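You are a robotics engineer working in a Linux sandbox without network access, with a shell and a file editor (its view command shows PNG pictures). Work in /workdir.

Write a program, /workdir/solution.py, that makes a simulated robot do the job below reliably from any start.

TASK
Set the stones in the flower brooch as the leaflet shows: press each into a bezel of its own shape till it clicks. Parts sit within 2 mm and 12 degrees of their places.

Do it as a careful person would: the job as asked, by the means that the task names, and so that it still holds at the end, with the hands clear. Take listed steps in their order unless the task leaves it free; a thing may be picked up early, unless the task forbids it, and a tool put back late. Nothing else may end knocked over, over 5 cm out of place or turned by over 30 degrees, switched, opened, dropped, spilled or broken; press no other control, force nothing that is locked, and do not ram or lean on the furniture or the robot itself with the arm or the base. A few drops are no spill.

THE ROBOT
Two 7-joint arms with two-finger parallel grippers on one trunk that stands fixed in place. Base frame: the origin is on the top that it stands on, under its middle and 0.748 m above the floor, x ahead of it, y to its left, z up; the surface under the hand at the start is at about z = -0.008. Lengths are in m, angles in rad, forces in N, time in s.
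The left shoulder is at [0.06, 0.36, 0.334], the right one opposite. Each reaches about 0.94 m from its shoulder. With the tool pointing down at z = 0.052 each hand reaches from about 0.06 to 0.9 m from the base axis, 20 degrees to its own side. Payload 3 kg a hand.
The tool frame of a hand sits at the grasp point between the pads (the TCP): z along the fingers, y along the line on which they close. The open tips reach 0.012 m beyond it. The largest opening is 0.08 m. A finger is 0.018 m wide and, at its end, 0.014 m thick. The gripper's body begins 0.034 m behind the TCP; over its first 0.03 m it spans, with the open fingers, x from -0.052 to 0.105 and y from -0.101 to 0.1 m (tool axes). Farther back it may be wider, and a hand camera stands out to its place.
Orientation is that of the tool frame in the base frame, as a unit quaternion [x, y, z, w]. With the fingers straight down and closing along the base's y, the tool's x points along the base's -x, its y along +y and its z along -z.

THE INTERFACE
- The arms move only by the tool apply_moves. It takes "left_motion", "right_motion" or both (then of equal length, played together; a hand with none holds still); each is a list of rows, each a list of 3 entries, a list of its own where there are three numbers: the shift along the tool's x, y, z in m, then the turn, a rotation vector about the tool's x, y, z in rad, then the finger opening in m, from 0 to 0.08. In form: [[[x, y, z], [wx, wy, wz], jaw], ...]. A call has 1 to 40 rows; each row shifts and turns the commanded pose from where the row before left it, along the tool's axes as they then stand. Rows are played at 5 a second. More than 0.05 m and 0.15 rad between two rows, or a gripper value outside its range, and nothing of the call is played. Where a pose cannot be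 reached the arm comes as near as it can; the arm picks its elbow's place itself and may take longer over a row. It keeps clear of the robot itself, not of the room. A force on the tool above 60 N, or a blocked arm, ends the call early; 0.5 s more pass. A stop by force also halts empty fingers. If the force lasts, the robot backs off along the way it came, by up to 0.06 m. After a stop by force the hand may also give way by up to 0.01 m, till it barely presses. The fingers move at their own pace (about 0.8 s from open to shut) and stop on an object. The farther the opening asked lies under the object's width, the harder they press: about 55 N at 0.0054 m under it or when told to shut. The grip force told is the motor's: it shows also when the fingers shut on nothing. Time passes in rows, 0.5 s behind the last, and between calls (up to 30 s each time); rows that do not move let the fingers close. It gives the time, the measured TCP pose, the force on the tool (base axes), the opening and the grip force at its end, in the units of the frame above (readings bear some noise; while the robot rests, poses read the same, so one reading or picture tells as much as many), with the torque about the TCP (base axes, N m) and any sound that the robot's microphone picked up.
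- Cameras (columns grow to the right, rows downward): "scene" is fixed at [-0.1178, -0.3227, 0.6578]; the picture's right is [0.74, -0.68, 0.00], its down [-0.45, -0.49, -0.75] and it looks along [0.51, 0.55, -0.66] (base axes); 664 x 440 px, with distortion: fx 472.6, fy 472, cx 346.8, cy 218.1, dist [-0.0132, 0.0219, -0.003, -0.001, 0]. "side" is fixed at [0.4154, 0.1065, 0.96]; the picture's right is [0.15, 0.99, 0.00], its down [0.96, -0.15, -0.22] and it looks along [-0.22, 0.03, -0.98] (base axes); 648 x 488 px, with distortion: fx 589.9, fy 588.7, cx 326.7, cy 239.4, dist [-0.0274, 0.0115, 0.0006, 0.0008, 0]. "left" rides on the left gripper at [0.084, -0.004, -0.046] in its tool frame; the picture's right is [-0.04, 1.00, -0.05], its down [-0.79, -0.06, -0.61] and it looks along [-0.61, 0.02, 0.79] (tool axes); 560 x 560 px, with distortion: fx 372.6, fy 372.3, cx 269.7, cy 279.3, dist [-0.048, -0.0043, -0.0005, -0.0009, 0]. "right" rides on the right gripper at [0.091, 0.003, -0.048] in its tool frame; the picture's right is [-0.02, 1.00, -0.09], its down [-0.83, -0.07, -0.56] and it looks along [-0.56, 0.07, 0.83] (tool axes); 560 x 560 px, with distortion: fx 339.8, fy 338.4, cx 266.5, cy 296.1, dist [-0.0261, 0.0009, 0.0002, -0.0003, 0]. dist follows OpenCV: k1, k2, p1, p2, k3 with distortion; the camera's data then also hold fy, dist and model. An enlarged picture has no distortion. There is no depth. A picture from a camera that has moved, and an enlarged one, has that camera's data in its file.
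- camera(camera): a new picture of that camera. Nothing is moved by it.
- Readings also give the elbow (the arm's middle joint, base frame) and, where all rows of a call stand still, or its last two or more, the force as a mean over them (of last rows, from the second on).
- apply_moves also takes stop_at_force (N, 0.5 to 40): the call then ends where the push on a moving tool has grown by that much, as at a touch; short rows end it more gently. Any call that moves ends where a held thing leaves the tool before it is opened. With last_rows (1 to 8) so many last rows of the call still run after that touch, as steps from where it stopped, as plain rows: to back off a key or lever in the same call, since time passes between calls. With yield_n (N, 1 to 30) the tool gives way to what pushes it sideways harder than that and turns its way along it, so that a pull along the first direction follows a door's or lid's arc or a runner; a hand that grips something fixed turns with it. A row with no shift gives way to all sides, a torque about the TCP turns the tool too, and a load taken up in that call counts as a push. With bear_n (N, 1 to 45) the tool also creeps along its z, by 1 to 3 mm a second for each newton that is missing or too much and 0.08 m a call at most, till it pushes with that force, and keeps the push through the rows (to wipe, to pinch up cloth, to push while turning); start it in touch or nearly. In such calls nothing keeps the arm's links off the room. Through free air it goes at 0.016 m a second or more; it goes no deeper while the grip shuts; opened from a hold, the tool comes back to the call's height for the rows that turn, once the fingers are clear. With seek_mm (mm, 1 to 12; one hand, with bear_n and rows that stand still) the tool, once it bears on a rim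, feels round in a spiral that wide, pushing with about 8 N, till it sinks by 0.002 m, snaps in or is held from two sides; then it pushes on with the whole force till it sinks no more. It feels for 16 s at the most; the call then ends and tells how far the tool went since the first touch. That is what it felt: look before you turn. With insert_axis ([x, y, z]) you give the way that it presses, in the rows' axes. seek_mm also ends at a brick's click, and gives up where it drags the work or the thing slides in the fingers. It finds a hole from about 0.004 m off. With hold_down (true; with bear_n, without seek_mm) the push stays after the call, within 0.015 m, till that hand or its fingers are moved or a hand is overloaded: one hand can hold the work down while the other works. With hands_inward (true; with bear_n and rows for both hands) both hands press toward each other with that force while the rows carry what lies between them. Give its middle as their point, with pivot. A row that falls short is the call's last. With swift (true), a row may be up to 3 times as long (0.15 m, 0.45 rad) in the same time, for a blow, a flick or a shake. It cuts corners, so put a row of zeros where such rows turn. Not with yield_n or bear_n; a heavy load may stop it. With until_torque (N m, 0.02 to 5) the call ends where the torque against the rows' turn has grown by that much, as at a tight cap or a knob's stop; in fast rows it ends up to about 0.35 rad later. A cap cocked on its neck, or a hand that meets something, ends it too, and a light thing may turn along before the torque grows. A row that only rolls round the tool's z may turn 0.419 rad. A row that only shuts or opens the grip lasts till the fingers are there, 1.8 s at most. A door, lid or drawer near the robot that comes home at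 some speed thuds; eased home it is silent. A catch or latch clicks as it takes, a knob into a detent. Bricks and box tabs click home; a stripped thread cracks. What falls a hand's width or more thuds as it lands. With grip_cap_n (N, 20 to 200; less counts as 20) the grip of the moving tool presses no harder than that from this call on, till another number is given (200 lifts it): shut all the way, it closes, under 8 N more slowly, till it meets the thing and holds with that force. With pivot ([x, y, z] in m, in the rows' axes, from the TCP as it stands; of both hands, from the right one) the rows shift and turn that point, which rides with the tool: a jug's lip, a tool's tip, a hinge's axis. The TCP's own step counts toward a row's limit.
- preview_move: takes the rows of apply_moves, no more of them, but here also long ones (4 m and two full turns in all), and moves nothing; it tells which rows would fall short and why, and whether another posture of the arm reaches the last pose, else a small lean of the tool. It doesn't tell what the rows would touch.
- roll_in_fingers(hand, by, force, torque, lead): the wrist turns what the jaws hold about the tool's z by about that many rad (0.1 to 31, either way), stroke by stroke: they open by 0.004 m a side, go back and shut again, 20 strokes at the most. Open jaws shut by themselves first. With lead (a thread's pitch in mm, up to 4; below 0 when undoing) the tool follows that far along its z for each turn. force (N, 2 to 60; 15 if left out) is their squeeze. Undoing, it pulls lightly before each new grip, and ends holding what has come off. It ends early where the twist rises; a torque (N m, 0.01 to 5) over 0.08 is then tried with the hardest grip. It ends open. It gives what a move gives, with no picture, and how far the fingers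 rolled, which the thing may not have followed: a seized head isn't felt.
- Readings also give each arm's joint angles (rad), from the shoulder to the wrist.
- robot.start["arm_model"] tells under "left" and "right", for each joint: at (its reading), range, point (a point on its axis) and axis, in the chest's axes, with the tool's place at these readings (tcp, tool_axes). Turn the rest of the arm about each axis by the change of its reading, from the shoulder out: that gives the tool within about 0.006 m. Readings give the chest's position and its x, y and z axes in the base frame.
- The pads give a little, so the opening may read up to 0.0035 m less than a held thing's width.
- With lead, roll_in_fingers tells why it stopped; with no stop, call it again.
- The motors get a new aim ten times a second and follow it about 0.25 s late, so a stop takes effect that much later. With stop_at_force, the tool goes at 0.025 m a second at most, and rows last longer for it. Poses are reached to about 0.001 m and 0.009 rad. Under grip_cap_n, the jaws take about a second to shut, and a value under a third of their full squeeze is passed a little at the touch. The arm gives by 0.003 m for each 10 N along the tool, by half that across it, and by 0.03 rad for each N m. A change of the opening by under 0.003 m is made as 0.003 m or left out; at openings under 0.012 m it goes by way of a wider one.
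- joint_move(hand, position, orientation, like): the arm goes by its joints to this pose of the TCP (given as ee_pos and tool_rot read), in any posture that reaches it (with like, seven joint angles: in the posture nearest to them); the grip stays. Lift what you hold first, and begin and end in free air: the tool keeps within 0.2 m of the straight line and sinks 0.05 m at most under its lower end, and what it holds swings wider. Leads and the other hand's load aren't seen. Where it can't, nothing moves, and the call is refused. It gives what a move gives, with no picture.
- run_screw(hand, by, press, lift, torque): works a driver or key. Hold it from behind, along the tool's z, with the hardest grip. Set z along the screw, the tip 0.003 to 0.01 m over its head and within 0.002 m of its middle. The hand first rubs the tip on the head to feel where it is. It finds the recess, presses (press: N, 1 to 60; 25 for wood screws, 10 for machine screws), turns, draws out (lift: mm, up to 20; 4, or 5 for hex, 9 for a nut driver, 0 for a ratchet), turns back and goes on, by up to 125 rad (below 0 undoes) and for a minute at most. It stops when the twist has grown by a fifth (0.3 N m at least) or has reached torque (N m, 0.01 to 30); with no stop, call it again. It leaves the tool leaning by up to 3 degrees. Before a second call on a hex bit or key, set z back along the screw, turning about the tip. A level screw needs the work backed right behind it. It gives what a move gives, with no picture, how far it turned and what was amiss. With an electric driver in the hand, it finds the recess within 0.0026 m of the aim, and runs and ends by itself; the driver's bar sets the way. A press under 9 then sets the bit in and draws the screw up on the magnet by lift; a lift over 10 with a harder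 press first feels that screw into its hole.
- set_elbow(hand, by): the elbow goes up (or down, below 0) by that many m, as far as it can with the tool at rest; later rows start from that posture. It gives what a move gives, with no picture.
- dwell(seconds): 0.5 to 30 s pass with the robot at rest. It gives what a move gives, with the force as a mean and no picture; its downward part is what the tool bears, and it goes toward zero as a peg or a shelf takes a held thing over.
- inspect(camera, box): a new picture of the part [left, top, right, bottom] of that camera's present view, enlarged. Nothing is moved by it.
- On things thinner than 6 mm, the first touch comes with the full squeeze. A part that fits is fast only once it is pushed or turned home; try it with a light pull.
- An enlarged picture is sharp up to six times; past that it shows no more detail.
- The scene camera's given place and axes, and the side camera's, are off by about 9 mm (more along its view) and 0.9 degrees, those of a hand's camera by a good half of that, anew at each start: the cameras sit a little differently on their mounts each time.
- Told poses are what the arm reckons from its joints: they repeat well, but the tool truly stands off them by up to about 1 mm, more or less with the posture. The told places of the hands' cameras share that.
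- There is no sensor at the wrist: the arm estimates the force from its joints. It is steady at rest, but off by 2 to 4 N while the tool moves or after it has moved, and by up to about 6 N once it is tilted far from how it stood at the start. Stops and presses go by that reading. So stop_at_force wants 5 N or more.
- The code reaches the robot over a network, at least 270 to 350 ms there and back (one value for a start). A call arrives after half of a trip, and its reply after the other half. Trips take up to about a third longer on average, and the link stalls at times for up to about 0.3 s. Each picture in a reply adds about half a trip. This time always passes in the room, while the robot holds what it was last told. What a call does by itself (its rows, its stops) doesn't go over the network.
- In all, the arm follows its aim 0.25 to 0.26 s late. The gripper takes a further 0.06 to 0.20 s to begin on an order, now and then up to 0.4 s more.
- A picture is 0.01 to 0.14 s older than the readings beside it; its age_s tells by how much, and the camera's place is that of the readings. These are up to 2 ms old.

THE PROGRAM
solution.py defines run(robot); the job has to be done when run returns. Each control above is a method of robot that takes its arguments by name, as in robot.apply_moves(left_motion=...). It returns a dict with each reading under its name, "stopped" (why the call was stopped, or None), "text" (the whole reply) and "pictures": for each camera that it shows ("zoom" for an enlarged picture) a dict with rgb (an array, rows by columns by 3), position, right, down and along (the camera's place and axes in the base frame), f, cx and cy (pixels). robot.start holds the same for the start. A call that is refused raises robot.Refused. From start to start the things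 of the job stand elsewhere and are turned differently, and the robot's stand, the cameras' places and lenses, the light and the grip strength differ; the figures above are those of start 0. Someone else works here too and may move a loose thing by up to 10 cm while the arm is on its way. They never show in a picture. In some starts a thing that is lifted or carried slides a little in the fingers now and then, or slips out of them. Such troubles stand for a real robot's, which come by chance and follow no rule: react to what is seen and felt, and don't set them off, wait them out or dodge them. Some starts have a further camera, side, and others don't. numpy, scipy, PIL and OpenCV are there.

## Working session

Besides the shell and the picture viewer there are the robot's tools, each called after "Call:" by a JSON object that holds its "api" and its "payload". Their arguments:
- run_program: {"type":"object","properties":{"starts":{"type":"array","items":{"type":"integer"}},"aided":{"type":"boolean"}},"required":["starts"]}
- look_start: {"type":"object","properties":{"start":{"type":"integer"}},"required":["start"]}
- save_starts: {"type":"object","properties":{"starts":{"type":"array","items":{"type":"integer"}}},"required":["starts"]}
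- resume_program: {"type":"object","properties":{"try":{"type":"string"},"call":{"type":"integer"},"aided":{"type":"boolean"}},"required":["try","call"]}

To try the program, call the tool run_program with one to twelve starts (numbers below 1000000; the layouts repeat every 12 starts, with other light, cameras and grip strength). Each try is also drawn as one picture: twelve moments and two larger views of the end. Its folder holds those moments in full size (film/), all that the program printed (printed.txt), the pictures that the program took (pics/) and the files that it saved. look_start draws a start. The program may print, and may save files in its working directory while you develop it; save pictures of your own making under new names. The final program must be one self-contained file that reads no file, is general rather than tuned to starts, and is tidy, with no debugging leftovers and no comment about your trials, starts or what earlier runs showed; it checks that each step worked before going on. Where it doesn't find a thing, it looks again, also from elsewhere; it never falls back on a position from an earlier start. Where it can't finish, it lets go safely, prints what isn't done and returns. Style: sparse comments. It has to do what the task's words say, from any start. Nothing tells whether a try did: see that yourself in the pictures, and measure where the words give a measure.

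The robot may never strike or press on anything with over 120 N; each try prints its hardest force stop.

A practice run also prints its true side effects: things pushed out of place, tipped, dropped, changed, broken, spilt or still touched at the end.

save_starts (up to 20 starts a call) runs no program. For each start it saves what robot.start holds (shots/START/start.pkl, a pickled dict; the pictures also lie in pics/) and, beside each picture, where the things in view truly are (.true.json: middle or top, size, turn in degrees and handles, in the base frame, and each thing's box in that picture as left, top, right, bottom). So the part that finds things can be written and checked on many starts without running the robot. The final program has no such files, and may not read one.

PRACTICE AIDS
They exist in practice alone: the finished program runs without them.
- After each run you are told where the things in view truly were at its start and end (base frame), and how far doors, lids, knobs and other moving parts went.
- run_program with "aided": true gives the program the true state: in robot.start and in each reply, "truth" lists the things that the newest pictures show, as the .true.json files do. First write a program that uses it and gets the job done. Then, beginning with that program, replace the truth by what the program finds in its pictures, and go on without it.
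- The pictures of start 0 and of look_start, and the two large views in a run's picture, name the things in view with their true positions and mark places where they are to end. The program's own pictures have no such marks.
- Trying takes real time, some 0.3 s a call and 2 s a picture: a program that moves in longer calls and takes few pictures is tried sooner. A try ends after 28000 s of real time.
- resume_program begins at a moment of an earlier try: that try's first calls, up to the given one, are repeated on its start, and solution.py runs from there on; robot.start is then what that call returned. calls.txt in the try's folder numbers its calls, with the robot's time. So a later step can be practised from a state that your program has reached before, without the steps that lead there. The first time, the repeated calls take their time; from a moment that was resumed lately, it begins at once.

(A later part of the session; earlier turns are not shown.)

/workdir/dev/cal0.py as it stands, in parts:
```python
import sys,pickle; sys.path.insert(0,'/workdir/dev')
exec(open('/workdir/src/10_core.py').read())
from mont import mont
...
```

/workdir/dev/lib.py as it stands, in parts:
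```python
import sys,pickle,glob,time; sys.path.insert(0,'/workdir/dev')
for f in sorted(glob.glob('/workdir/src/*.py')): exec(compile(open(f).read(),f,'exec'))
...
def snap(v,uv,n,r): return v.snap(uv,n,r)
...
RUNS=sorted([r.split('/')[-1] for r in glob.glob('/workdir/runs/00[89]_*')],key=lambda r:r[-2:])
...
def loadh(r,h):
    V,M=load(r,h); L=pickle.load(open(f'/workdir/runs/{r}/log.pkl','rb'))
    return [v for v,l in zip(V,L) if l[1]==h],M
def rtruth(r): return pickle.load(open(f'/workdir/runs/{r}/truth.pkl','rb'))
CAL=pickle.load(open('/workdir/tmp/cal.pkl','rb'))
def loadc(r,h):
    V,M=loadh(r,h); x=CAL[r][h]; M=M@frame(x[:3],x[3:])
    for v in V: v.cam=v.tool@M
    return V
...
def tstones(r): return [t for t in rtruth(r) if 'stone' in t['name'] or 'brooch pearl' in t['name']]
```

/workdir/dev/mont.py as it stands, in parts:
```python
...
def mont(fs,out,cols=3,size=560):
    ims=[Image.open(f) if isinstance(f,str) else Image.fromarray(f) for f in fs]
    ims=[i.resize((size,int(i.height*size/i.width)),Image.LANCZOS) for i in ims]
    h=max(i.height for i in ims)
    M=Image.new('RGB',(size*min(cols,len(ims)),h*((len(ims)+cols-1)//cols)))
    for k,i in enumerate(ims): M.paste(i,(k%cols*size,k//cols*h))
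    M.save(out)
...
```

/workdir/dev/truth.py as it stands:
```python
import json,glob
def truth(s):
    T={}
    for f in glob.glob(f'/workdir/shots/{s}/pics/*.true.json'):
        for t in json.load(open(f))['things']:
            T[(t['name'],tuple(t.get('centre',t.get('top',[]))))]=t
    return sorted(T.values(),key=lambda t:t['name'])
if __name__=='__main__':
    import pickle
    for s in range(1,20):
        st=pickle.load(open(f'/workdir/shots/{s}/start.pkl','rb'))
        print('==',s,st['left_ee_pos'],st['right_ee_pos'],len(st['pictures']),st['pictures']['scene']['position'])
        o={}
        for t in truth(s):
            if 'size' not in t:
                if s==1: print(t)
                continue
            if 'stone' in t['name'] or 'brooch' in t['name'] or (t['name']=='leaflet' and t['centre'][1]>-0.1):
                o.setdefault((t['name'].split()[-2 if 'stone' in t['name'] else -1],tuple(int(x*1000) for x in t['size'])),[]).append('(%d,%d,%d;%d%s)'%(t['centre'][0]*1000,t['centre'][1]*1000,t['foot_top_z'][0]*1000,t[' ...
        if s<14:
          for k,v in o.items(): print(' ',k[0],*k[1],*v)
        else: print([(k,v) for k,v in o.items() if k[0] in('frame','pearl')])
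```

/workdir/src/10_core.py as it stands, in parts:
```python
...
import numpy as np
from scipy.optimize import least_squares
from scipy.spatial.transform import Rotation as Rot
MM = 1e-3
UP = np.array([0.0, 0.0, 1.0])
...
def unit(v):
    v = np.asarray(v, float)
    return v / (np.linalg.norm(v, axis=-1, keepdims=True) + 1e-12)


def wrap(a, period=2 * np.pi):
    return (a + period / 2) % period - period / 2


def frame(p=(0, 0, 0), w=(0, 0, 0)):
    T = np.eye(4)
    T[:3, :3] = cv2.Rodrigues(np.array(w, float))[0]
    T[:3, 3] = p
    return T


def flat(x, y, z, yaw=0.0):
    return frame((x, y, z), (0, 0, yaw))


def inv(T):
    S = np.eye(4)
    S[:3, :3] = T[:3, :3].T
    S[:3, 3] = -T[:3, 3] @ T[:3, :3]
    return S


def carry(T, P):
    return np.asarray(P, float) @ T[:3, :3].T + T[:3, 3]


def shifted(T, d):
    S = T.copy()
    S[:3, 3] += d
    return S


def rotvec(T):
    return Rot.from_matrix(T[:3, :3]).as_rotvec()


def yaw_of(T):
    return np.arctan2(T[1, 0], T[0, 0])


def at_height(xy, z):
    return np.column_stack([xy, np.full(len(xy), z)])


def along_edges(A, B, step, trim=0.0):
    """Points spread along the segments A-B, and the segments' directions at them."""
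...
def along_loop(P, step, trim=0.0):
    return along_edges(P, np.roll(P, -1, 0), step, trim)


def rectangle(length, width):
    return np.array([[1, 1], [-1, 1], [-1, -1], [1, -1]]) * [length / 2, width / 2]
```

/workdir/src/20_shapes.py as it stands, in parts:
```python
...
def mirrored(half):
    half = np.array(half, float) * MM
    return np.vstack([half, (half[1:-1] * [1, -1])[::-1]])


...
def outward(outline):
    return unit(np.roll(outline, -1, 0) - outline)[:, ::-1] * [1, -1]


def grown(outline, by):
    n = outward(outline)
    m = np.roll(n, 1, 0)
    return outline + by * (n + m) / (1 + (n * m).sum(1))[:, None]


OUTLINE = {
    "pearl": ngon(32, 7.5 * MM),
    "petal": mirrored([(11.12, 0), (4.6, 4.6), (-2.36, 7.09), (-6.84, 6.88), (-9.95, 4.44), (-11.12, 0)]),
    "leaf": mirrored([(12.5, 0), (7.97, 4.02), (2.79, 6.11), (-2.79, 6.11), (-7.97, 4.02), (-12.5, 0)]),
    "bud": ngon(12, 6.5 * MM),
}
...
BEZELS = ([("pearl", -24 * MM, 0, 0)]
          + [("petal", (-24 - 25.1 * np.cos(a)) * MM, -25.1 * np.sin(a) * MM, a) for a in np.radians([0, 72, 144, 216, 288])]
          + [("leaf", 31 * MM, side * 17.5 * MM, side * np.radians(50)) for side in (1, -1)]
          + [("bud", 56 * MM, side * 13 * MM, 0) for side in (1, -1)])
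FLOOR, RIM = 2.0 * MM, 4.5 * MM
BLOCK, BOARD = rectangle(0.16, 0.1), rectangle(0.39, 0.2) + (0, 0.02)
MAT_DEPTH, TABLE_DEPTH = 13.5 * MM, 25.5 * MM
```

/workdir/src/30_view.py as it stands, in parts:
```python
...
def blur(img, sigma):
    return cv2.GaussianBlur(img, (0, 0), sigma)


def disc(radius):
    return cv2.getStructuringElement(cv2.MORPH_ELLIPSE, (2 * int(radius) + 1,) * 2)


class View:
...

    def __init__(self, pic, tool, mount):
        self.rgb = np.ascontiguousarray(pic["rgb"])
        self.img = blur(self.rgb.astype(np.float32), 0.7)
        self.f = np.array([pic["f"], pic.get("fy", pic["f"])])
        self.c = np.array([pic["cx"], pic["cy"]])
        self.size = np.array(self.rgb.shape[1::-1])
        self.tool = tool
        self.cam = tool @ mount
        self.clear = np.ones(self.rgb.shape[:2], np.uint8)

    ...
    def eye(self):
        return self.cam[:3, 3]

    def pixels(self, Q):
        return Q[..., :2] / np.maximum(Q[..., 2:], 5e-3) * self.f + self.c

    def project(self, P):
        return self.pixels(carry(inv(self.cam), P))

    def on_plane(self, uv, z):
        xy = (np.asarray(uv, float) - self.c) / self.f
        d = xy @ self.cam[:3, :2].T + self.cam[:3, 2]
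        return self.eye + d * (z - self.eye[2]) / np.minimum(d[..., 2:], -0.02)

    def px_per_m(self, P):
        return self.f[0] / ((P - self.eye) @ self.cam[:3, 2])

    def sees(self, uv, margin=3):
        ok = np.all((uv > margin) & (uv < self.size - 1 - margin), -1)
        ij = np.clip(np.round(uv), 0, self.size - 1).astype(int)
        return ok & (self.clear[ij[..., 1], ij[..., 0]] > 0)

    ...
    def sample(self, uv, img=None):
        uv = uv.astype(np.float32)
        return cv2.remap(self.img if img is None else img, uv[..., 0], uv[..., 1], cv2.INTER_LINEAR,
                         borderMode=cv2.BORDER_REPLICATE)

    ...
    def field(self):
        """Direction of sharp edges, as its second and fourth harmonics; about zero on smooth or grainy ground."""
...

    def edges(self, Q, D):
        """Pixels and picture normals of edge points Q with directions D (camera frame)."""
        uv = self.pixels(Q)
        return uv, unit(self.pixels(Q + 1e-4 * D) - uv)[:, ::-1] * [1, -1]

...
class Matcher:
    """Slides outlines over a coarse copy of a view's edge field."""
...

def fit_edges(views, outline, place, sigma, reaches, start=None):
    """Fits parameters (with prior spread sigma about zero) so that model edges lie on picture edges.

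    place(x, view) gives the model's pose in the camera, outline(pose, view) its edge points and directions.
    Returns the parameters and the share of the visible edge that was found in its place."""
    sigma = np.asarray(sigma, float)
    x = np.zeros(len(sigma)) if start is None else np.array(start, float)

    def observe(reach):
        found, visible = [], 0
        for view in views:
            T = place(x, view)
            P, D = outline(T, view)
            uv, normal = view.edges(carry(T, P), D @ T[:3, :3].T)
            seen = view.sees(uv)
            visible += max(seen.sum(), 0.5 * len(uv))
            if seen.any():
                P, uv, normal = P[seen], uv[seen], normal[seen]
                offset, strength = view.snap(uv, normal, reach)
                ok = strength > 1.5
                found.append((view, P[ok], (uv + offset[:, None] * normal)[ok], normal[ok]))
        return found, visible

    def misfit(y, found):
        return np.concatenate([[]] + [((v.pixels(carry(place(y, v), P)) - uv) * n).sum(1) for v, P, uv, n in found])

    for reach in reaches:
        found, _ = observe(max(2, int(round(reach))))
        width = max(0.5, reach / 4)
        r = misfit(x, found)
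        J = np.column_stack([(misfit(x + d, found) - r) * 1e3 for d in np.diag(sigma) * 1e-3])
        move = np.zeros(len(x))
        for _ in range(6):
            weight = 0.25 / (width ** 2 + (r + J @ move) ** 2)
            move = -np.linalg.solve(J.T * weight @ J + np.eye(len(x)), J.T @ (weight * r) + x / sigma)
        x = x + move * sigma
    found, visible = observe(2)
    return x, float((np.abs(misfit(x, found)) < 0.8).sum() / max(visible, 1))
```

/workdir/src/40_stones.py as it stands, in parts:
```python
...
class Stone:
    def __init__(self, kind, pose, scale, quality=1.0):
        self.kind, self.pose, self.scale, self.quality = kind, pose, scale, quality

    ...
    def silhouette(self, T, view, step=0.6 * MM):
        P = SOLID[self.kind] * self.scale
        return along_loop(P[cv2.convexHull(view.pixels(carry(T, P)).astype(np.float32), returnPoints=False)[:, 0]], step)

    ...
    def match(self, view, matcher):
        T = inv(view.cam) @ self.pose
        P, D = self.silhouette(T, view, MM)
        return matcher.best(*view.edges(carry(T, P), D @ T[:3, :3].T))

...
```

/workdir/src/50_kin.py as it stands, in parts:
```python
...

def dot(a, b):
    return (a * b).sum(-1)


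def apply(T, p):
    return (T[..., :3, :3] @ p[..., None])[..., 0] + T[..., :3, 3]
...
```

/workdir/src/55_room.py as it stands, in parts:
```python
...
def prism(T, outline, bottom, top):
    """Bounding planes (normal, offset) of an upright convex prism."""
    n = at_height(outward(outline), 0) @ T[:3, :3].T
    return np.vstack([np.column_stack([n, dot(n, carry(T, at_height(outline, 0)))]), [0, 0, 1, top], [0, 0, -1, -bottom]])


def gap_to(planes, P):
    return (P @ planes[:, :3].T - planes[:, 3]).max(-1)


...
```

```bash
cd /workdir && python - <<'E'
s=open('src/30_view.py').read()
a=s.index('def fit_edges')
s=s[:a]+'''def fit_edges(views, outline, place, sigma, reaches, start=None):
    """Fits parameters (with prior spread sigma about zero) so that model edges lie on picture edges.

    place(x, view) gives the model's pose in the camera, outline(pose, view) its edge points and directions.
    A reach of over 20 px slides the whole outline. Also returns the share of the edge that was found in place."""
    sigma = np.asarray(sigma, float)
    x = np.zeros(len(sigma)) if start is None else np.array(start, float)

    def observe(reach):
        found, visible = [], 0
        for view in views:
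            T = place(x, view)
            P, D = outline(T, view)
            uv, normal = view.edges(T, P, D)
            seen = view.sees(uv)
            visible += max(seen.sum(), 0.3 * len(uv))
            if seen.any():
                P, uv, normal = P[seen], uv[seen], normal[seen]
                if reach > 20:
                    found.append((view, P, uv + Matcher(view, 1.5 + reach / 40, reach).best(uv, normal)[1], normal))
                else:
                    offset, strength = view.snap(uv, normal, reach)
                    ok = strength > 1.5
                    found.append((view, P[ok], (uv + offset[:, None] * normal)[ok], normal[ok]))
        return found, visible

    def misfit(y, found):
        return np.concatenate([[]] + [((v.pixels(carry(place(y, v), P)) - uv) * n).sum(1) for v, P, uv, n in found])

    for reach in reaches:
        found, _ = observe(max(2, int(round(reach))))
        width = max(0.5, min(reach, 20) / 4)
        r = misfit(x, found)
        J = np.column_stack([(misfit(x + d, found) - r) * 1e3 for d in np.diag(sigma) * 1e-3])
        move = np.zeros(len(x))
        for _ in range(6):
            weight = 0.25 / (width ** 2 + (reach <= 20) * (r + J @ move) ** 2)
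            move = -np.linalg.solve(J.T * weight @ J + np.eye(len(x)), J.T @ (weight * r) + x / sigma)
        x = x + move * sigma
    found, visible = observe(2)
    return x, float((np.abs(misfit(x, found)) < 0.8).sum() / max(visible, 1))
'''
s=s.replace('''    def edges(self, Q, D):
        """Pixels and picture normals of edge points Q with directions D (camera frame)."""
        uv = self.pixels(Q)
        return uv, unit(self.pixels(Q + 1e-4 * D) - uv)[:, ::-1] * [1, -1]''','''    def edges(self, T, P, D):
        """Pixels and picture normals of edge points P with directions D, on a model at T in the camera."""
        uv = self.pixels(carry(T, P))
        return uv, unit(self.pixels(carry(T, P + 1e-4 * D)) - uv)[:, ::-1] * [1, -1]''')
open('src/30_view.py','w').write(s)
s=open('src/40_stones.py').read()
s=s.replace('''        P, D = self.silhouette(T, view, MM)
        return matcher.best(*view.edges(carry(T, P), D @ T[:3, :3].T))''','''        return matcher.best(*view.edges(T, *self.silhouette(T, view, MM)))''')
open('src/40_stones.py','w').write(s)
E
cat > src/45_scene.py <<'E'


# ---------------------------------------------------------------- seeing the fingers, the block and the leaflets

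PAD_EDGES = np.array([[(8.37, 9.81, -5.29), (8.85, 9.49, 8.49)], [(-8.69, 0.29, -5.41), (-8.86, 7.8, -5.52)],
                      [(8.5, 8.16, -5.83), (-8.5, 7.97, -6.03)], [(6.67, 1.06, 11.35), (7.51, 9.46, 10.89)],
                      [(-8.64, 0.06, -5.29), (-8.49, -0.07, 0.0)]]) * MM
MOUNT_SPREAD = [4 * MM, 4 * MM, 6 * MM, 0.006, 0.006, 0.006]


def pad_edges(T, view):
    E = PAD_EDGES + (0, view.jaw / 2, 0)
    E = np.vstack([E, E * (1, -1, 1)])
    return along_edges(E[:, 0], E[:, 1], 0.5 * MM, 0.05)


def bezel_frame(i, scale):
    _, x, y, yaw = BEZELS[i]
    return flat(x * scale, y * scale, FLOOR * scale, yaw)


def rim_edges(bezels):
    loops = [carry(bezel_frame(i, 1), at_height(grown(OUTLINE[BEZELS[i][0]], by * MM), RIM - FLOOR))
             for i in bezels for by in (0.97, 1.85)]
    return [np.vstack(part) for part in zip(*(along_loop(loop, 1.5 * MM) for loop in loops))]


BLOCK_EDGES = along_loop(at_height(BLOCK, 0), 2 * MM, 0.02)


def scaled(T, scale):
    return T @ np.diag([scale, scale, scale, 1])


def spot_block(view, z):
    """Pose and scale of a light rectangle of the block's size on dark ground, or None."""
    red = view.img[..., 0]
    px = view.f[0] / (view.eye[2] - z)
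    best, found = 0.25, None
    for level in np.geomspace(*np.percentile(red, [2, 90]) + 5, 12):
        mask = cv2.morphologyEx((red > level).astype(np.uint8), cv2.MORPH_OPEN, disc(max(1, 0.002 * px)))
        for contour in cv2.findContours(mask, cv2.RETR_LIST, cv2.CHAIN_APPROX_NONE)[0]:
            if not 0.004 < cv2.contourArea(contour) / px ** 2 < 0.04:
                continue
            inside = cv2.morphologyEx(cv2.drawContours(0 * mask, [contour], 0, 1, -1), cv2.MORPH_OPEN, disc(0.012 * px))
            ring = cv2.dilate(inside, disc(0.018 * px)) > inside
            for outline in cv2.findContours(inside, cv2.RETR_EXTERNAL, cv2.CHAIN_APPROX_NONE)[0]:
                xy = view.on_plane(outline[:, 0], z)[:, :2].astype(np.float32)
                centre, (a, b), angle = cv2.minAreaRect(xy)
                scale = np.sqrt(a * b / 0.016)
                if abs(scale - 1) > 0.2 or abs(max(a, b) / min(a, b) - 1.6) > 0.2:
                    continue
                score = (cv2.contourArea(xy) / (a * b)) ** 6 * (1 - np.median(red[ring]) / np.median(red[inside > 0]))
                if score > best:
                    best, found = score, (flat(*centre, z, np.radians(angle + 90 * (a < b))), scale)
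    return found


def facing(view, block, scale):
    """The block's frame with x toward the buds, told by the bezels' rims."""
    matcher = Matcher(view, 1, 3 * MM * view.px_per_m(block[:3, 3]))
    rims = rim_edges(range(len(BEZELS)))
    return max((block, block @ flat(0, 0, 0, np.pi)),
               key=lambda T: matcher.best(*view.edges(scaled(inv(view.cam) @ T, scale), *rims))[0])


def fit_mount(finger_views, block_views, told, block=np.eye(4), scale=1.0, start=None):
    """Finds how the camera sits on the hand, together with the block's pose and scale."""
    def unpack(x):
        return told @ frame(x[:3], x[3:6]), block @ flat(*x[6:10]), scale + x[10]

    def place(x, view):
        mount, T, s = unpack(x)
        if view in finger_views:
            return inv(mount)
        return scaled(inv(shifted(view.tool, x[11:].reshape(-1, 3)[block_views.index(view)]) @ mount) @ T, s)

    sigma = MOUNT_SPREAD + [0.02, 0.02, 0.02, 0.1, 0.1] + [0.4 * MM] * 3 * len(block_views)
    x = np.zeros(len(sigma))
    if start is not None:
        x[:6] = np.append((inv(told) @ start)[:3, 3], rotvec(inv(told) @ start))
    x, share = fit_edges(finger_views + block_views, lambda T, view: pad_edges(T, view) if view in finger_views else BLOCK_EDGES,
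                         place, sigma, [100, 40, 22, 12, 8, 5, 3, 2, 2], x)
    return *unpack(x), share


def stereo_points(a, b):
    """Points in the room, triangulated from the features that two views share."""
    sift = cv2.SIFT_create(contrastThreshold=0.02)
    (ka, da), (kb, db) = (sift.detectAndCompute(cv2.cvtColor(v.rgb, cv2.COLOR_RGB2GRAY), v.clear) for v in (a, b))
    if min(len(ka), len(kb)) < 2:
        return np.zeros((0, 3))
    uv = np.reshape([(ka[m.queryIdx].pt, kb[m.trainIdx].pt) for m, n in cv2.BFMatcher().knnMatch(da, db, k=2)
                     if m.distance < 0.8 * n.distance], (-1, 2, 2))
    P, miss = crossing(a.eye, a.rays(uv[:, 0]), b.eye, b.rays(uv[:, 1]))
    return P[miss < 2.5 * MM]


LEAFLET_SLOPE, LEAFLET_HEIGHT = np.tan(np.radians(28)), 0.285


def find_leaflets(P, table):
    """Frames (on the foot line, x to the back) and widths of the leaning sheets among the points P."""
    P = P[(P[:, 2] > table + 0.03) & (P[:, 2] < table + LEAFLET_HEIGHT) & (P[:, 0] > 0.25)] - table * UP
    sheets = []
    while len(P) > 10 and len(sheets) < 3:
        yaws = np.radians(np.arange(-45, 45, 0.5))
        depth = P @ np.array([np.cos(yaws), np.sin(yaws), np.full(len(yaws), -LEAFLET_SLOPE)])
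        votes = np.array([np.convolve(np.histogram(d, 1000, (0, 1))[0], np.hanning(13), "same") for d in depth.T])
        k, foot = np.unravel_index(votes.argmax(), votes.shape)
        off = np.abs(depth[:, k] - (foot + 0.5) * MM)
        along = P @ (-np.sin(yaws[k]), np.cos(yaws[k]), 0)
        run = np.sort(along[off < 5 * MM])
        run = max(np.split(run, np.flatnonzero(np.diff(run) > 0.07) + 1), key=len)
        if len(run) < 10:
            break
        sheets.append((flat(0, 0, table, yaws[k]) @ flat((foot + 0.5) * MM, (run[0] + run[-1]) / 2, 0), np.ptp(run) + 0.05))
        P = P[(off > 0.02) | (along < run[0] - 0.02) | (along > run[-1] + 0.02)]
    return sheets
E
python - <<'E'
s=open('/workdir/src/30_view.py').read()
s=s.replace('''    def on_plane(self, uv, z):
        xy = (np.asarray(uv, float) - self.c) / self.f
        d = xy @ self.cam[:3, :2].T + self.cam[:3, 2]
''','''    def rays(self, uv):
        return unit((np.asarray(uv, float) - self.c) / self.f @ self.cam[:3, :2].T + self.cam[:3, 2])

    def on_plane(self, uv, z):
        d = self.rays(uv)
''').replace("def __init__(self, pic, tool, mount):","def __init__(self, pic, tool, mount, jaw=0.08):").replace("        self.tool = tool\n","        self.tool, self.jaw = tool, jaw\n")
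open('/workdir/src/30_view.py','w').write(s)
s=open('/workdir/src/50_kin.py').read()
d='''def dot(a, b):
    return (a * b).sum(-1)


'''
open('/workdir/src/50_kin.py','w').write(s.replace(d,''))
s=open('/workdir/src/10_core.py').read()
s=s.replace('def wrap(',d+'def wrap(')+'''

def crossing(p, u, q, v):
    """Where the rays from p along u and from q along v come nearest, and by how much they miss."""
    n = np.cross(u, v)
    t = dot(np.cross(q - p, v), n) / (dot(n, n) + 1e-12)
    miss = dot(q - p, unit(n))
    return p + t[..., None] * u + miss[..., None] / 2 * unit(n), np.abs(miss)
'''
open('/workdir/src/10_core.py','w').write(s)
E
cat > dev/b1.py <<'E'
exec(open('/workdir/dev/lib.py').read())
for r in RUNS:
    V=loadc(r,'right'); M=loadh(r,'right')[1]; o=[v for v in V if v.tag=='over'][0]; B,s=spot_block(o,.02); bv=[v for v in V if v.tag=='block']
    B2,s2=spot_block(bv[0],.02); B2=facing(bv[0],B2,s2); t0=time.time()
    m,T,s3,sh=fit_mount([v for v in V if v.tag=='fing'][:2],bv,M,B2,s2)
    C=CAL[r]; e=lambda B:np.r_[(B-C['B'])[:3,3]*1e3,np.degrees(wrap(yaw_of(B)-yaw_of(C['B'])))].round(1)
    print(r[-2:],e(B),round(s/C['s'],3),e(T),round(s3/C['s'],4),round(sh,2),round(time.time()-t0,1))
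    tab=C['B'][2,3]-TABLE_DEPTH*C['s']
    P=np.vstack([stereo_points(o,v) for v in [v for v in V if v.tag=='tile'][6:]])
    print('    ',len(P),[(np.r_[T[:2,3]*1e3,np.degrees(yaw_of(T)),w*1e3].round()).astype(int).tolist() for T,w in find_leaflets(P,tab)],'true',[np.r_[carry(flat(*t['centre'],np.radians(t['yaw'])),[0,-t['size'][1]/2,0])[:2]*1e3,t['yaw']+90,np.array(t['size'])*1e3,(t['foot_top_z'][0]-tab)*1e3].round().astype(int).tolist() for t in rtruth(r) if t['name']=='leaflet'])
E
python dev/b1.py
```

```text
24 [ -0.5  -0.6   1.5 180. ] 1.017 [-0.   0.1  0.7 -0. ] 0.9959 0.99 0.3
     54 [[478, 156, 3, 155], [487, -13, 3, 125]] true [[481, 134, 3, 429, 197, 271, 0], [551, -331, 9, 429, 197, 271, 0]]
25 [  -0.6   -0.9   -3.5 -179.9] 1.036 [-0.3 -0.3 -1.1 -0. ] 1.0039 0.95 0.3
     122 [[428, 119, -6, 425]] true [[431, 141, -6, 405, 186, 256, -1], [467, -417, -2, 405, 186, 256, -1]]
26 [ -0.2  -0.1   0.3 180. ] 1.018 [ 0.4 -0.2  0.6 -0.2] 0.9975 0.94 0.3
     34 [] true [[538, 154, 5, 413, 189, 261, 1], [564, -305, 12, 413, 189, 261, 1]]
27 [ -0.8  -0.4  -3.6 180. ] 1.016 [ 0.3 -0.2  0.6 -0.1] 0.9975 0.99 0.3
     103 [[474, 83, -3, 414]] true [[474, 83, -3, 429, 197, 271, 0], [505, -358, -4, 429, 197, 271, 0]]
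28 [ -1.   -0.1   1.2 179.9] 1.014 [ 0.2  0.4  0.3 -0.1] 0.9977 1.0 0.3
     64 [[503, 122, -6, 293]] true [[513, 195, -6, 410, 188, 259, 0], [505, -353, -5, 410, 188, 259, 0]]
29 [  0.    0.7  -4.3 180. ] 1.028 [0.2 0.  0.3 0. ] 0.998 0.99 0.2
     55 [[548, 198, -18, 226]] true [[581, 311, -17, 427, 196, 270, 0], [501, -185, -13, 427, 196, 270, 0]]
30 [ -0.6  -0.5   2.2 179.9] 1.02 [ 0.4 -0.1  0.7 -0.1] 0.9977 0.98 0.3
     41 [] true [[555, 296, -6, 429, 197, 271, 0], [538, -202, 0, 429, 197, 271, 0]]
31 [ -1.2  -1.2  -1.4 179.6] 1.017 [ 0.1 -0.8 -0.7 -0. ] 1.0026 0.94 0.3
     30 [[516, 54, 2, 178]] true [[516, 94, 4, 416, 191, 263, 0], [536, -338, 1, 416, 191, 263, 0]]
32 [  -0.9   -0.3   -5.1 -179.9] 1.022 [ 0.1  0.1  0.3 -0.1] 0.9997 0.98 0.3
     97 [[458, 172, 2, 422]] true [[457, 167, 2, 407, 187, 257, 0], [472, -348, -4, 407, 187, 257, 0]]
33 [ -0.3  -0.8  -3.  180. ] 1.011 [-0.1 -0.5 -0.8 -0. ] 1.0025 0.94 0.3
     88 [[505, -4, -9, 434]] true [[525, 109, -9, 429, 197, 271, 0], [477, -365, -1, 429, 197, 271, 0]]
34 [  -0.8   -0.8    1.4 -180. ] 1.006 [-0.1 -0.1 -0.4 -0.1] 0.9999 0.96 0.2
     27 [] true [[475, -123, -18, 429, 197, 271, -1], [610, 356, -12, 429, 197, 271, -1]]
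35 [ -0.7  -0.8  -3.9 179.9] 1.016 [-0.1 -0.2  0.1 -0.1] 0.9981 1.0 0.3
     123 [[428, 228, 4, 434]] true [[588, -280, 13, 422, 193, 266, 0], [429, 224, 3, 422, 193, 266, 0]]
```

```bash
cd /workdir && cat >> src/40_stones.py <<'E'


def specks(view, z):
    """Stone-sized spots that differ from the ground round them, in colour or by a rim: (strength, pixel)."""
    cell = MM * view.px_per_m(view.on_plane(view.size / 2, z))
    shrink = 1 / max(1.0, cell)
    mm = cell * shrink
    small = cv2.resize(view.img, None, fx=shrink, fy=shrink, interpolation=cv2.INTER_AREA)
    tone = np.log(small + 20) @ np.array([[1, -1, 0], [0.5, 0.5, -1], [0.1, 0.1, 0.1]], np.float32).T
    tone = np.clip((tone - (tone.max((0, 1)) + tone.min((0, 1))) / 2) * 250 + 128, 0, 255)
    odd = np.linalg.norm(blur(tone - cv2.medianBlur(tone.round().astype(np.uint8), 2 * int(15 * mm) + 1), mm), axis=2)
    rim = cv2.resize(np.linalg.norm(blur(view.field[..., :2], 1), axis=2), small.shape[1::-1], interpolation=cv2.INTER_AREA)
    signal = blur(np.log1p(odd / 4) + 2 * rim, 4.5 * mm)
    xx, yy, xy = (cv2.Sobel(signal, -1, *order) * 5 * mm * mm for order in ((2, 0), (0, 2), (1, 1)))
    peak = -(xx + yy) / 2 - np.hypot((xx - yy) / 2, xy)
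    rows, cols = np.nonzero((peak == cv2.dilate(peak, disc(6 * mm))) & (peak > 0.04))
    return [(peak[r, c], (np.array([c, r]) + 0.5) / shrink - 0.5) for r, c in zip(rows, cols)]
E
cat > dev/c1.py <<'E'
exec(open('/workdir/dev/lib.py').read())
ims=[]
for r in RUNS:
    V=[v for v in loadc(r,'right') if v.tag=='tile']; C=CAL[r]; tab=C['B'][2,3]-TABLE_DEPTH*C['s']; t0=time.time()
    LF=[prism(flat(*t['centre'],np.radians(t['yaw'])),rectangle(*t['size'][:2])*(1.3,3)+(0,t['size'][1]),-1,1) for t in rtruth(r) if t['name']=='leaflet']
    TS=np.array([t['centre'] for t in tstones(r)]); cand=[]
    for v in V:
        for sc,uv in specks(v,tab+.01):
            p=v.on_plane(uv,tab+.011); b=carry(inv(C['B']),p)
            if v.sees(uv,15) and min(gap_to(l,p) for l in LF)>0 and not(p[0]<.175 and abs(abs(p[1])-.36)<.11) and np.hypot(*p[:2])>.075 and p[0]>-.03 and not(b[0]>.22 and abs(b[1]-.03)<.14): cand.append((sc,p))
    cand.sort(key=lambda c:-c[0]); K=[]
    for sc,p in cand:
        if all(np.linalg.norm(p-q)>.012 for _,q in K): K.append((sc,p))
    hit=[np.linalg.norm((TS-p)[:,:2],axis=1).min()<.01 for _,p in K]
    print(r[-2:],sum(hit),' '.join(('[%d]' if h else '%d')%(100*k[0]) for k,h in list(zip(K,hit))[:max(np.flatnonzero(hit))+5]),round(time.time()-t0,1))
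E
python dev/c1.py
```

```text
24 16 [75] 75 70 [68] 67 63 61 60 58 [56] [52] 51 50 [47] [45] 44 44 43 43 42 42 [39] 36 [34] 33 33 31 [31] [29] [28] 28 [27] 25 24 24 23 23 [23] [23] 23 21 19 19 [18] 18 17 16 16 16 16 16 16 15 15 [15] 15 15 14 14 0.7
25 13 [85] 81 80 [79] 79 77 [71] 68 67 65 65 64 63 61 [61] 61 60 60 60 [59] [58] [57] [56] 56 55 [48] [46] 45 [43] 43 39 37 35 [34] 31 30 26 25 25 23 23 22 22 20 20 20 19 19 19 18 18 18 18 18 17 17 17 17 16 16 16 16 16 16 16 16 16 15 15 15 15 [15] 15 15 15 15 0.6
26 13 84 80 [80] [77] 71 [67] 66 66 63 62 [62] [61] 57 55 51 51 49 [48] 48 46 [46] 46 44 [43] 42 [41] [41] [41] 38 34 [31] 30 28 27 27 27 26 26 22 21 21 [20] 20 20 20 20 0.7
27 12 81 [77] 76 73 69 67 65 65 64 [61] 60 58 58 58 58 57 56 [54] 54 [54] 53 [52] [51] [45] [42] [42] [41] [40] [34] 34 34 31 31 0.7
28 14 80 [77] 77 [71] 66 65 63 63 63 60 58 57 [53] [52] 51 51 48 [47] [46] 45 [45] 44 43 [42] 41 41 39 39 [39] 38 37 [35] 34 34 30 29 28 25 25 25 [25] [24] 24 [22] 22 22 20 20 20 19 19 18 17 17 17 16 16 16 16 15 15 15 15 15 15 15 15 15 15 15 15 [15] 15 14 14 14 0.7
29 11 74 72 [72] 67 67 61 60 57 57 [56] [52] 52 51 [50] [50] 47 [46] 45 [43] 43 [42] 41 41 [40] 37 36 35 [33] 31 31 29 28 [27] 24 24 23 23 0.7
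30 15 84 [83] 79 72 72 68 68 68 [68] 67 [66] 65 [64] 63 59 57 57 55 [55] 54 [52] 50 50 49 49 [49] 44 42 42 [41] [37] [36] [35] [35] 32 31 30 [30] [28] 28 28 27 [23] 22 20 20 20 0.7
31 14 83 [74] 73 [73] 67 66 64 64 59 [58] 57 57 55 54 54 53 53 [51] 51 [51] 50 48 [48] 48 [47] [46] [45] [41] [35] 34 33 32 [28] [27] 26 [25] 22 21 21 20 0.6
32 16 [97] 79 77 [75] [73] 71 69 67 65 64 63 63 62 59 59 58 [57] 55 55 [54] 54 53 [52] [48] [46] [46] 43 [41] [41] 40 40 [38] 35 29 [29] 28 27 [26] 25 25 24 24 23 23 [22] 22 22 21 20 20 20 20 [20] 19 19 18 18 0.6
33 14 [82] 78 77 73 70 70 70 69 67 58 [57] 56 56 [55] 55 [54] 52 52 51 51 50 47 46 [44] 42 42 [41] [39] [38] [38] 37 36 [34] [34] 30 30 29 [28] 27 26 26 26 [24] 21 21 20 20 20 20 [19] 18 18 18 17 0.6
34 16 75 74 70 65 64 63 63 61 61 60 60 60 [59] 59 59 [57] 57 56 56 [56] 55 55 [52] [50] [49] 48 [48] 47 [47] [46] [40] [38] 28 26 [25] 23 [22] [21] 20 19 18 18 [17] 17 [17] 16 16 16 16 0.6
35 14 81 79 [72] [71] 69 67 65 [59] 58 56 56 56 56 54 54 [51] 51 50 50 [50] 48 [47] [47] [47] 45 [45] 43 43 42 40 38 38 37 36 [36] 35 35 35 [35] 33 33 31 28 28 [28] [27] 25 25 25 23 [21] 21 21 21 20 0.6
```

```bash
cd /workdir && cat >> dev/c1.py <<'E'
    o=[v for v in loadc(r,'right') if v.tag=='over'][0]; im=o.rgb.copy()
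    for (sc,p),h in zip(K,hit):
        if sc>.2: cv2.circle(im,tuple(o.project(p).astype(int)),int(sc*14),(0,255,0) if h else (255,0,0),1)
    ims.append(im[:420])
mont(ims[::2],'tmp/a.png',3,520)
E
python dev/c1.py >/dev/null
```

```text
(no output)
```

View /workdir/tmp/a.png

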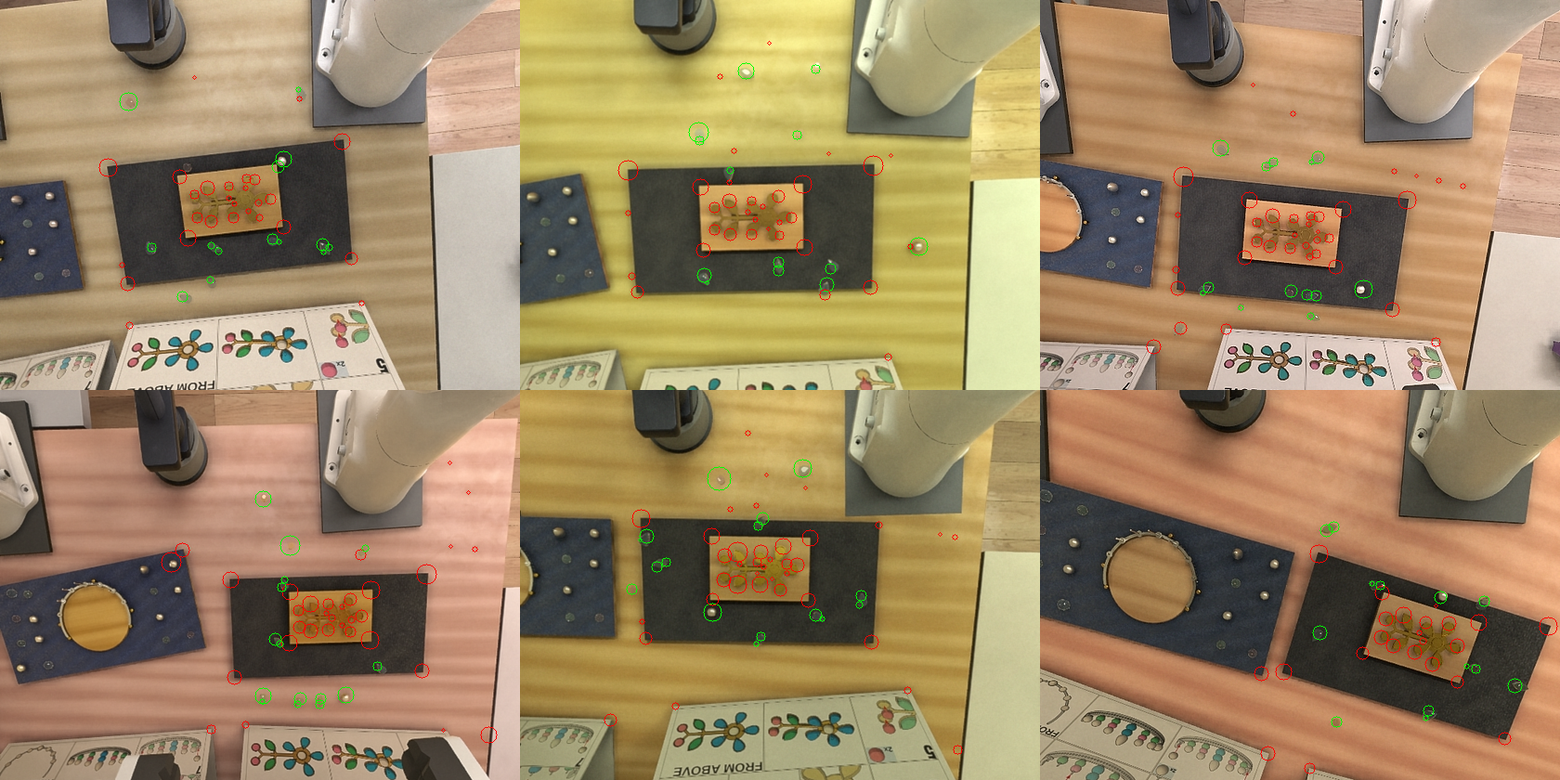

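```bash
cd /workdir && cat > src/55_room.py <<'E'


# ---------------------------------------------------------------- obstacles

def prism(T, outline, top):
    """Bounding planes (normal, offset) of an upright convex prism."""
    n = at_height(outward(outline), 0) @ T[:3, :3].T
    return np.vstack([np.column_stack([n, dot(n, carry(T, at_height(outline, 0)))]), [0, 0, 1, top]])


def hull_of(P):
    hull = cv2.convexHull((P[:, :2] / MM).astype(np.float32))
    return cv2.convexHull(cv2.approxPolyDP(hull, 0.3, True))[:, 0] * MM


def gap_to(planes, P):
    return (P @ planes[:, :3].T - planes[:, 3]).max(-1)


def gap_to_any(solids, P):
    return np.min([gap_to(planes, P) for planes in solids], 0)


def gap_to_balls(balls, P):
    return (cdist(P.reshape(-1, 3), balls[:, :3]) - balls[:, 3]).min(1).reshape(P.shape[:-1])


def box_points(low, high, step=1.0, sides=2):
    """Grid points of a box that lie on at least so many of its sides."""
    axes = [np.linspace(a, b, int(np.ceil((b - a) / step)) + 1) for a, b in zip(low, high)]
    P = np.stack(np.meshgrid(*axes), -1).reshape(-1, 3)
    return P[(np.isclose(P, low) | np.isclose(P, high)).sum(1) >= sides]


TIP = 0.012
PALM = np.vstack([box_points((-0.022, -0.103, -0.11), (0.022, 0.103, -0.033), 0.02),
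                  box_points((-0.052, -0.025, -0.085), (-0.03, 0.025, -0.0465), 0.025)])
CAMERA = box_points((-0.02, -0.013, -0.038), (0.02, 0.013, -0.01), 0.03)
FINGERTIP = box_points((-0.0088, 0, -0.006), (0.0088, 0.014, TIP), 0.003, 1)
FINGER = box_points((-0.0105, 0.008, -0.033), (0.0105, 0.026, -0.007), 0.03)


def both_fingers(P, jaw):
    return [(P + (0, jaw / 2, 0)) * (1, side, 1) for side in (1, -1)]


# The trunk and the feet of the arms, as spheres (x, y, z, radius), and the plates that the arms stand on.
TRUNK = np.array([(0.02 - 0.16 * z, 0, z, 0.028) for z in np.arange(0.14, 0.9, 0.03)]
                 + [(0, 0, 0.02, 0.06), (0, 0, 0.07, 0.055), (0.03, 0, 0.125, 0.035), (-0.07, 0, 0.125, 0.04)]
                 + [(-0.02, y, 0.04, 0.095) for y in (-0.36, 0.36)])
PLATES = [prism(flat(0.025, y, 0), rectangle(0.27, 0.21), 0.0) for y in (-0.36, 0.36)]
# Space kept free beyond the right shoulder, and ahead of the work until the leaflets have been measured.
SIDE_WALL = [np.array([[0, 1, 0, -0.51]]), np.array([[0.25, 0.97, 0, -0.48]])]
UNSEEN = [np.array([[-1, 0, 0, -0.66]]), np.array([[-0.88, 0, 0.47, -0.34], [0, 0, 1, 0.28]])]


class Room:
    """What is known of the things on the table."""

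    def __init__(self):
        self.block, self.scale, self.table = None, 1.0, 0.0
        self.leaflets, self.other_kit, self.tiara = UNSEEN, [], []
        self.loose, self.seated = [], {}

    @property
    def level(self):
        """Height of the TCP at which a held stone passes over the finished brooch."""
        return self.table + TABLE_DEPTH * self.scale + 0.046

    @property
    def tall(self):
        return SIDE_WALL + self.leaflets + self.tiara

    def grounds(self, margin=0.0):
        top, s = self.block[2, 3], self.scale
        steps = [(BOARD, -MAT_DEPTH), (BLOCK, 0), (BROOCH, RIM)]
        return ([np.array([[0, 0, 1, self.table]])] + PLATES + self.other_kit
                + [prism(self.block, grown(outline * s, margin), top + z * s) for outline, z in steps])

    def ground_at(self, P):
        tops = [planes[-1, 3] for planes in self.grounds() if gap_to(planes, np.append(P[:2], -1)) < 0]
        return np.append(P[:2], max(tops))

    def low(self, but=None):
        stones = self.loose + list(self.seated.values())
        return self.grounds(1.5 * MM) + [stone.footprint for stone in stones if stone is not but]

    def seat(self, i, block=None):
        return (self.block if block is None else block) @ bezel_frame(i, self.scale)

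    def empty(self, kind):
        return [i for i, bezel in enumerate(BEZELS) if bezel[0] == kind and i not in self.seated]

    def note_leaflets(self, sheets):
        self.leaflets = [] if sheets else UNSEEN
        for T, width in sheets:
            face = T[:3, :3] @ unit((-1, 0, LEAFLET_SLOPE))
            tent = prism(T, rectangle(0.3, width) + (0.147, 0), self.table + LEAFLET_HEIGHT)
            wall = prism(T, rectangle(0.3, width + 0.1) + (0.365, 0), 2.0)
            self.leaflets += [np.vstack([tent, np.append(face, face @ T[:3, 3] + 2 * MM)]), wall]

    def note_other_kit(self, views):
        """The blue board beside the work: what lies on it belongs to another job."""
        z = self.block[2, 3] - MAT_DEPTH * self.scale
        mat = carry(self.block, along_loop(at_height(grown(BOARD, -0.015), -MAT_DEPTH), 0.01)[0] * self.scale)
        xy = np.vstack([blue_ground(view, mat, z) for view in views])
        if len(xy) > 50:
            centre, (a, b), angle = cv2.minAreaRect(xy.astype(np.float32))
            T = flat(*centre, 0, np.radians(angle))
            if abs(T[:3, 0] @ self.block[:3, 0]) < 0.7:
                T, a, b = T @ flat(0, 0, 0, np.pi / 2), b, a
            near = np.sign(T[:3, 0] @ (self.block[:3, 3] - T[:3, 3]))
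            self.other_kit = [prism(T, rectangle(a + 0.004, b + 0.004), z + 0.014)]
            self.tiara = [prism(T, rectangle(0.16, 0.16) + (near * (a / 2 - 0.195), 0), z + 0.07)]
E
cat >> src/20_shapes.py <<'E'
BROOCH = mirrored([(65, 0), (62, 20), (38, 30), (-35, 38), (-62, 6), (-63, 0)])
E
cat >> src/45_scene.py <<'E'


def blue_ground(view, mat, z):
    """Points of the largest patch that is clearly bluer than the black mat (of which mat holds points)."""
    tone = np.log(view.img + 10)
    blue = blur(tone[..., 2] - tone[..., 0], 1)
    mask = blue > np.median(view.sample(view.project(mat)[None], blue)) + 0.17
    px = view.f[0] / (view.eye[2] - z)
    mask = cv2.morphologyEx(mask.astype(np.uint8) & view.clear, cv2.MORPH_CLOSE, disc(0.009 * px))
    count, labels = cv2.connectedComponents(mask)
    cores = np.bincount(labels[cv2.erode(mask, disc(0.03 * px), borderValue=0) > 0], minlength=1)
    rows, cols = np.nonzero((labels == cores.argmax()) & (mask > 0))
    return view.on_plane(np.column_stack([cols, rows]), z)[:, :2]
E
sed -i 's/^from scipy.optimize import least_squares/from scipy.spatial.distance import cdist/' src/10_core.py
sed -i 's/^import sys,pickle,glob,time;/from scipy.optimize import least_squares\nimport sys,pickle,glob,time;/' dev/lib.py
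cat > dev/b2.py <<'E'
exec(open('/workdir/dev/lib.py').read())
ims=[]
def region(im,v,planes,z,col):
    g=np.stack(np.meshgrid(np.arange(560),np.arange(560)),-1); m=(gap_to(planes,v.on_plane(g,z-1e-4))<0).astype(np.uint8)
    cv2.drawContours(im,cv2.findContours(m,1,1)[0],-1,col,1)
for r in RUNS:
    V=loadc(r,'right'); o=[v for v in V if v.tag=='over'][0]; C=CAL[r]; R=Room(); R.block=C['B']; R.scale=C['s']; R.table=C['B'][2,3]-TABLE_DEPTH*C['s']
    R.note_other_kit([o]); im=o.rgb.copy()
    for p in R.grounds()[1:]+R.tiara: region(im,o,p,min(p[-1,3],R.table+.0125) if any(p is q for q in R.other_kit+R.tiara) else p[-1,3],(255,0,0))
    ims.append(im[:400])
mont(ims,'tmp/a.png',4,450)
E
python dev/b2.py
```

```text
(no output)
```

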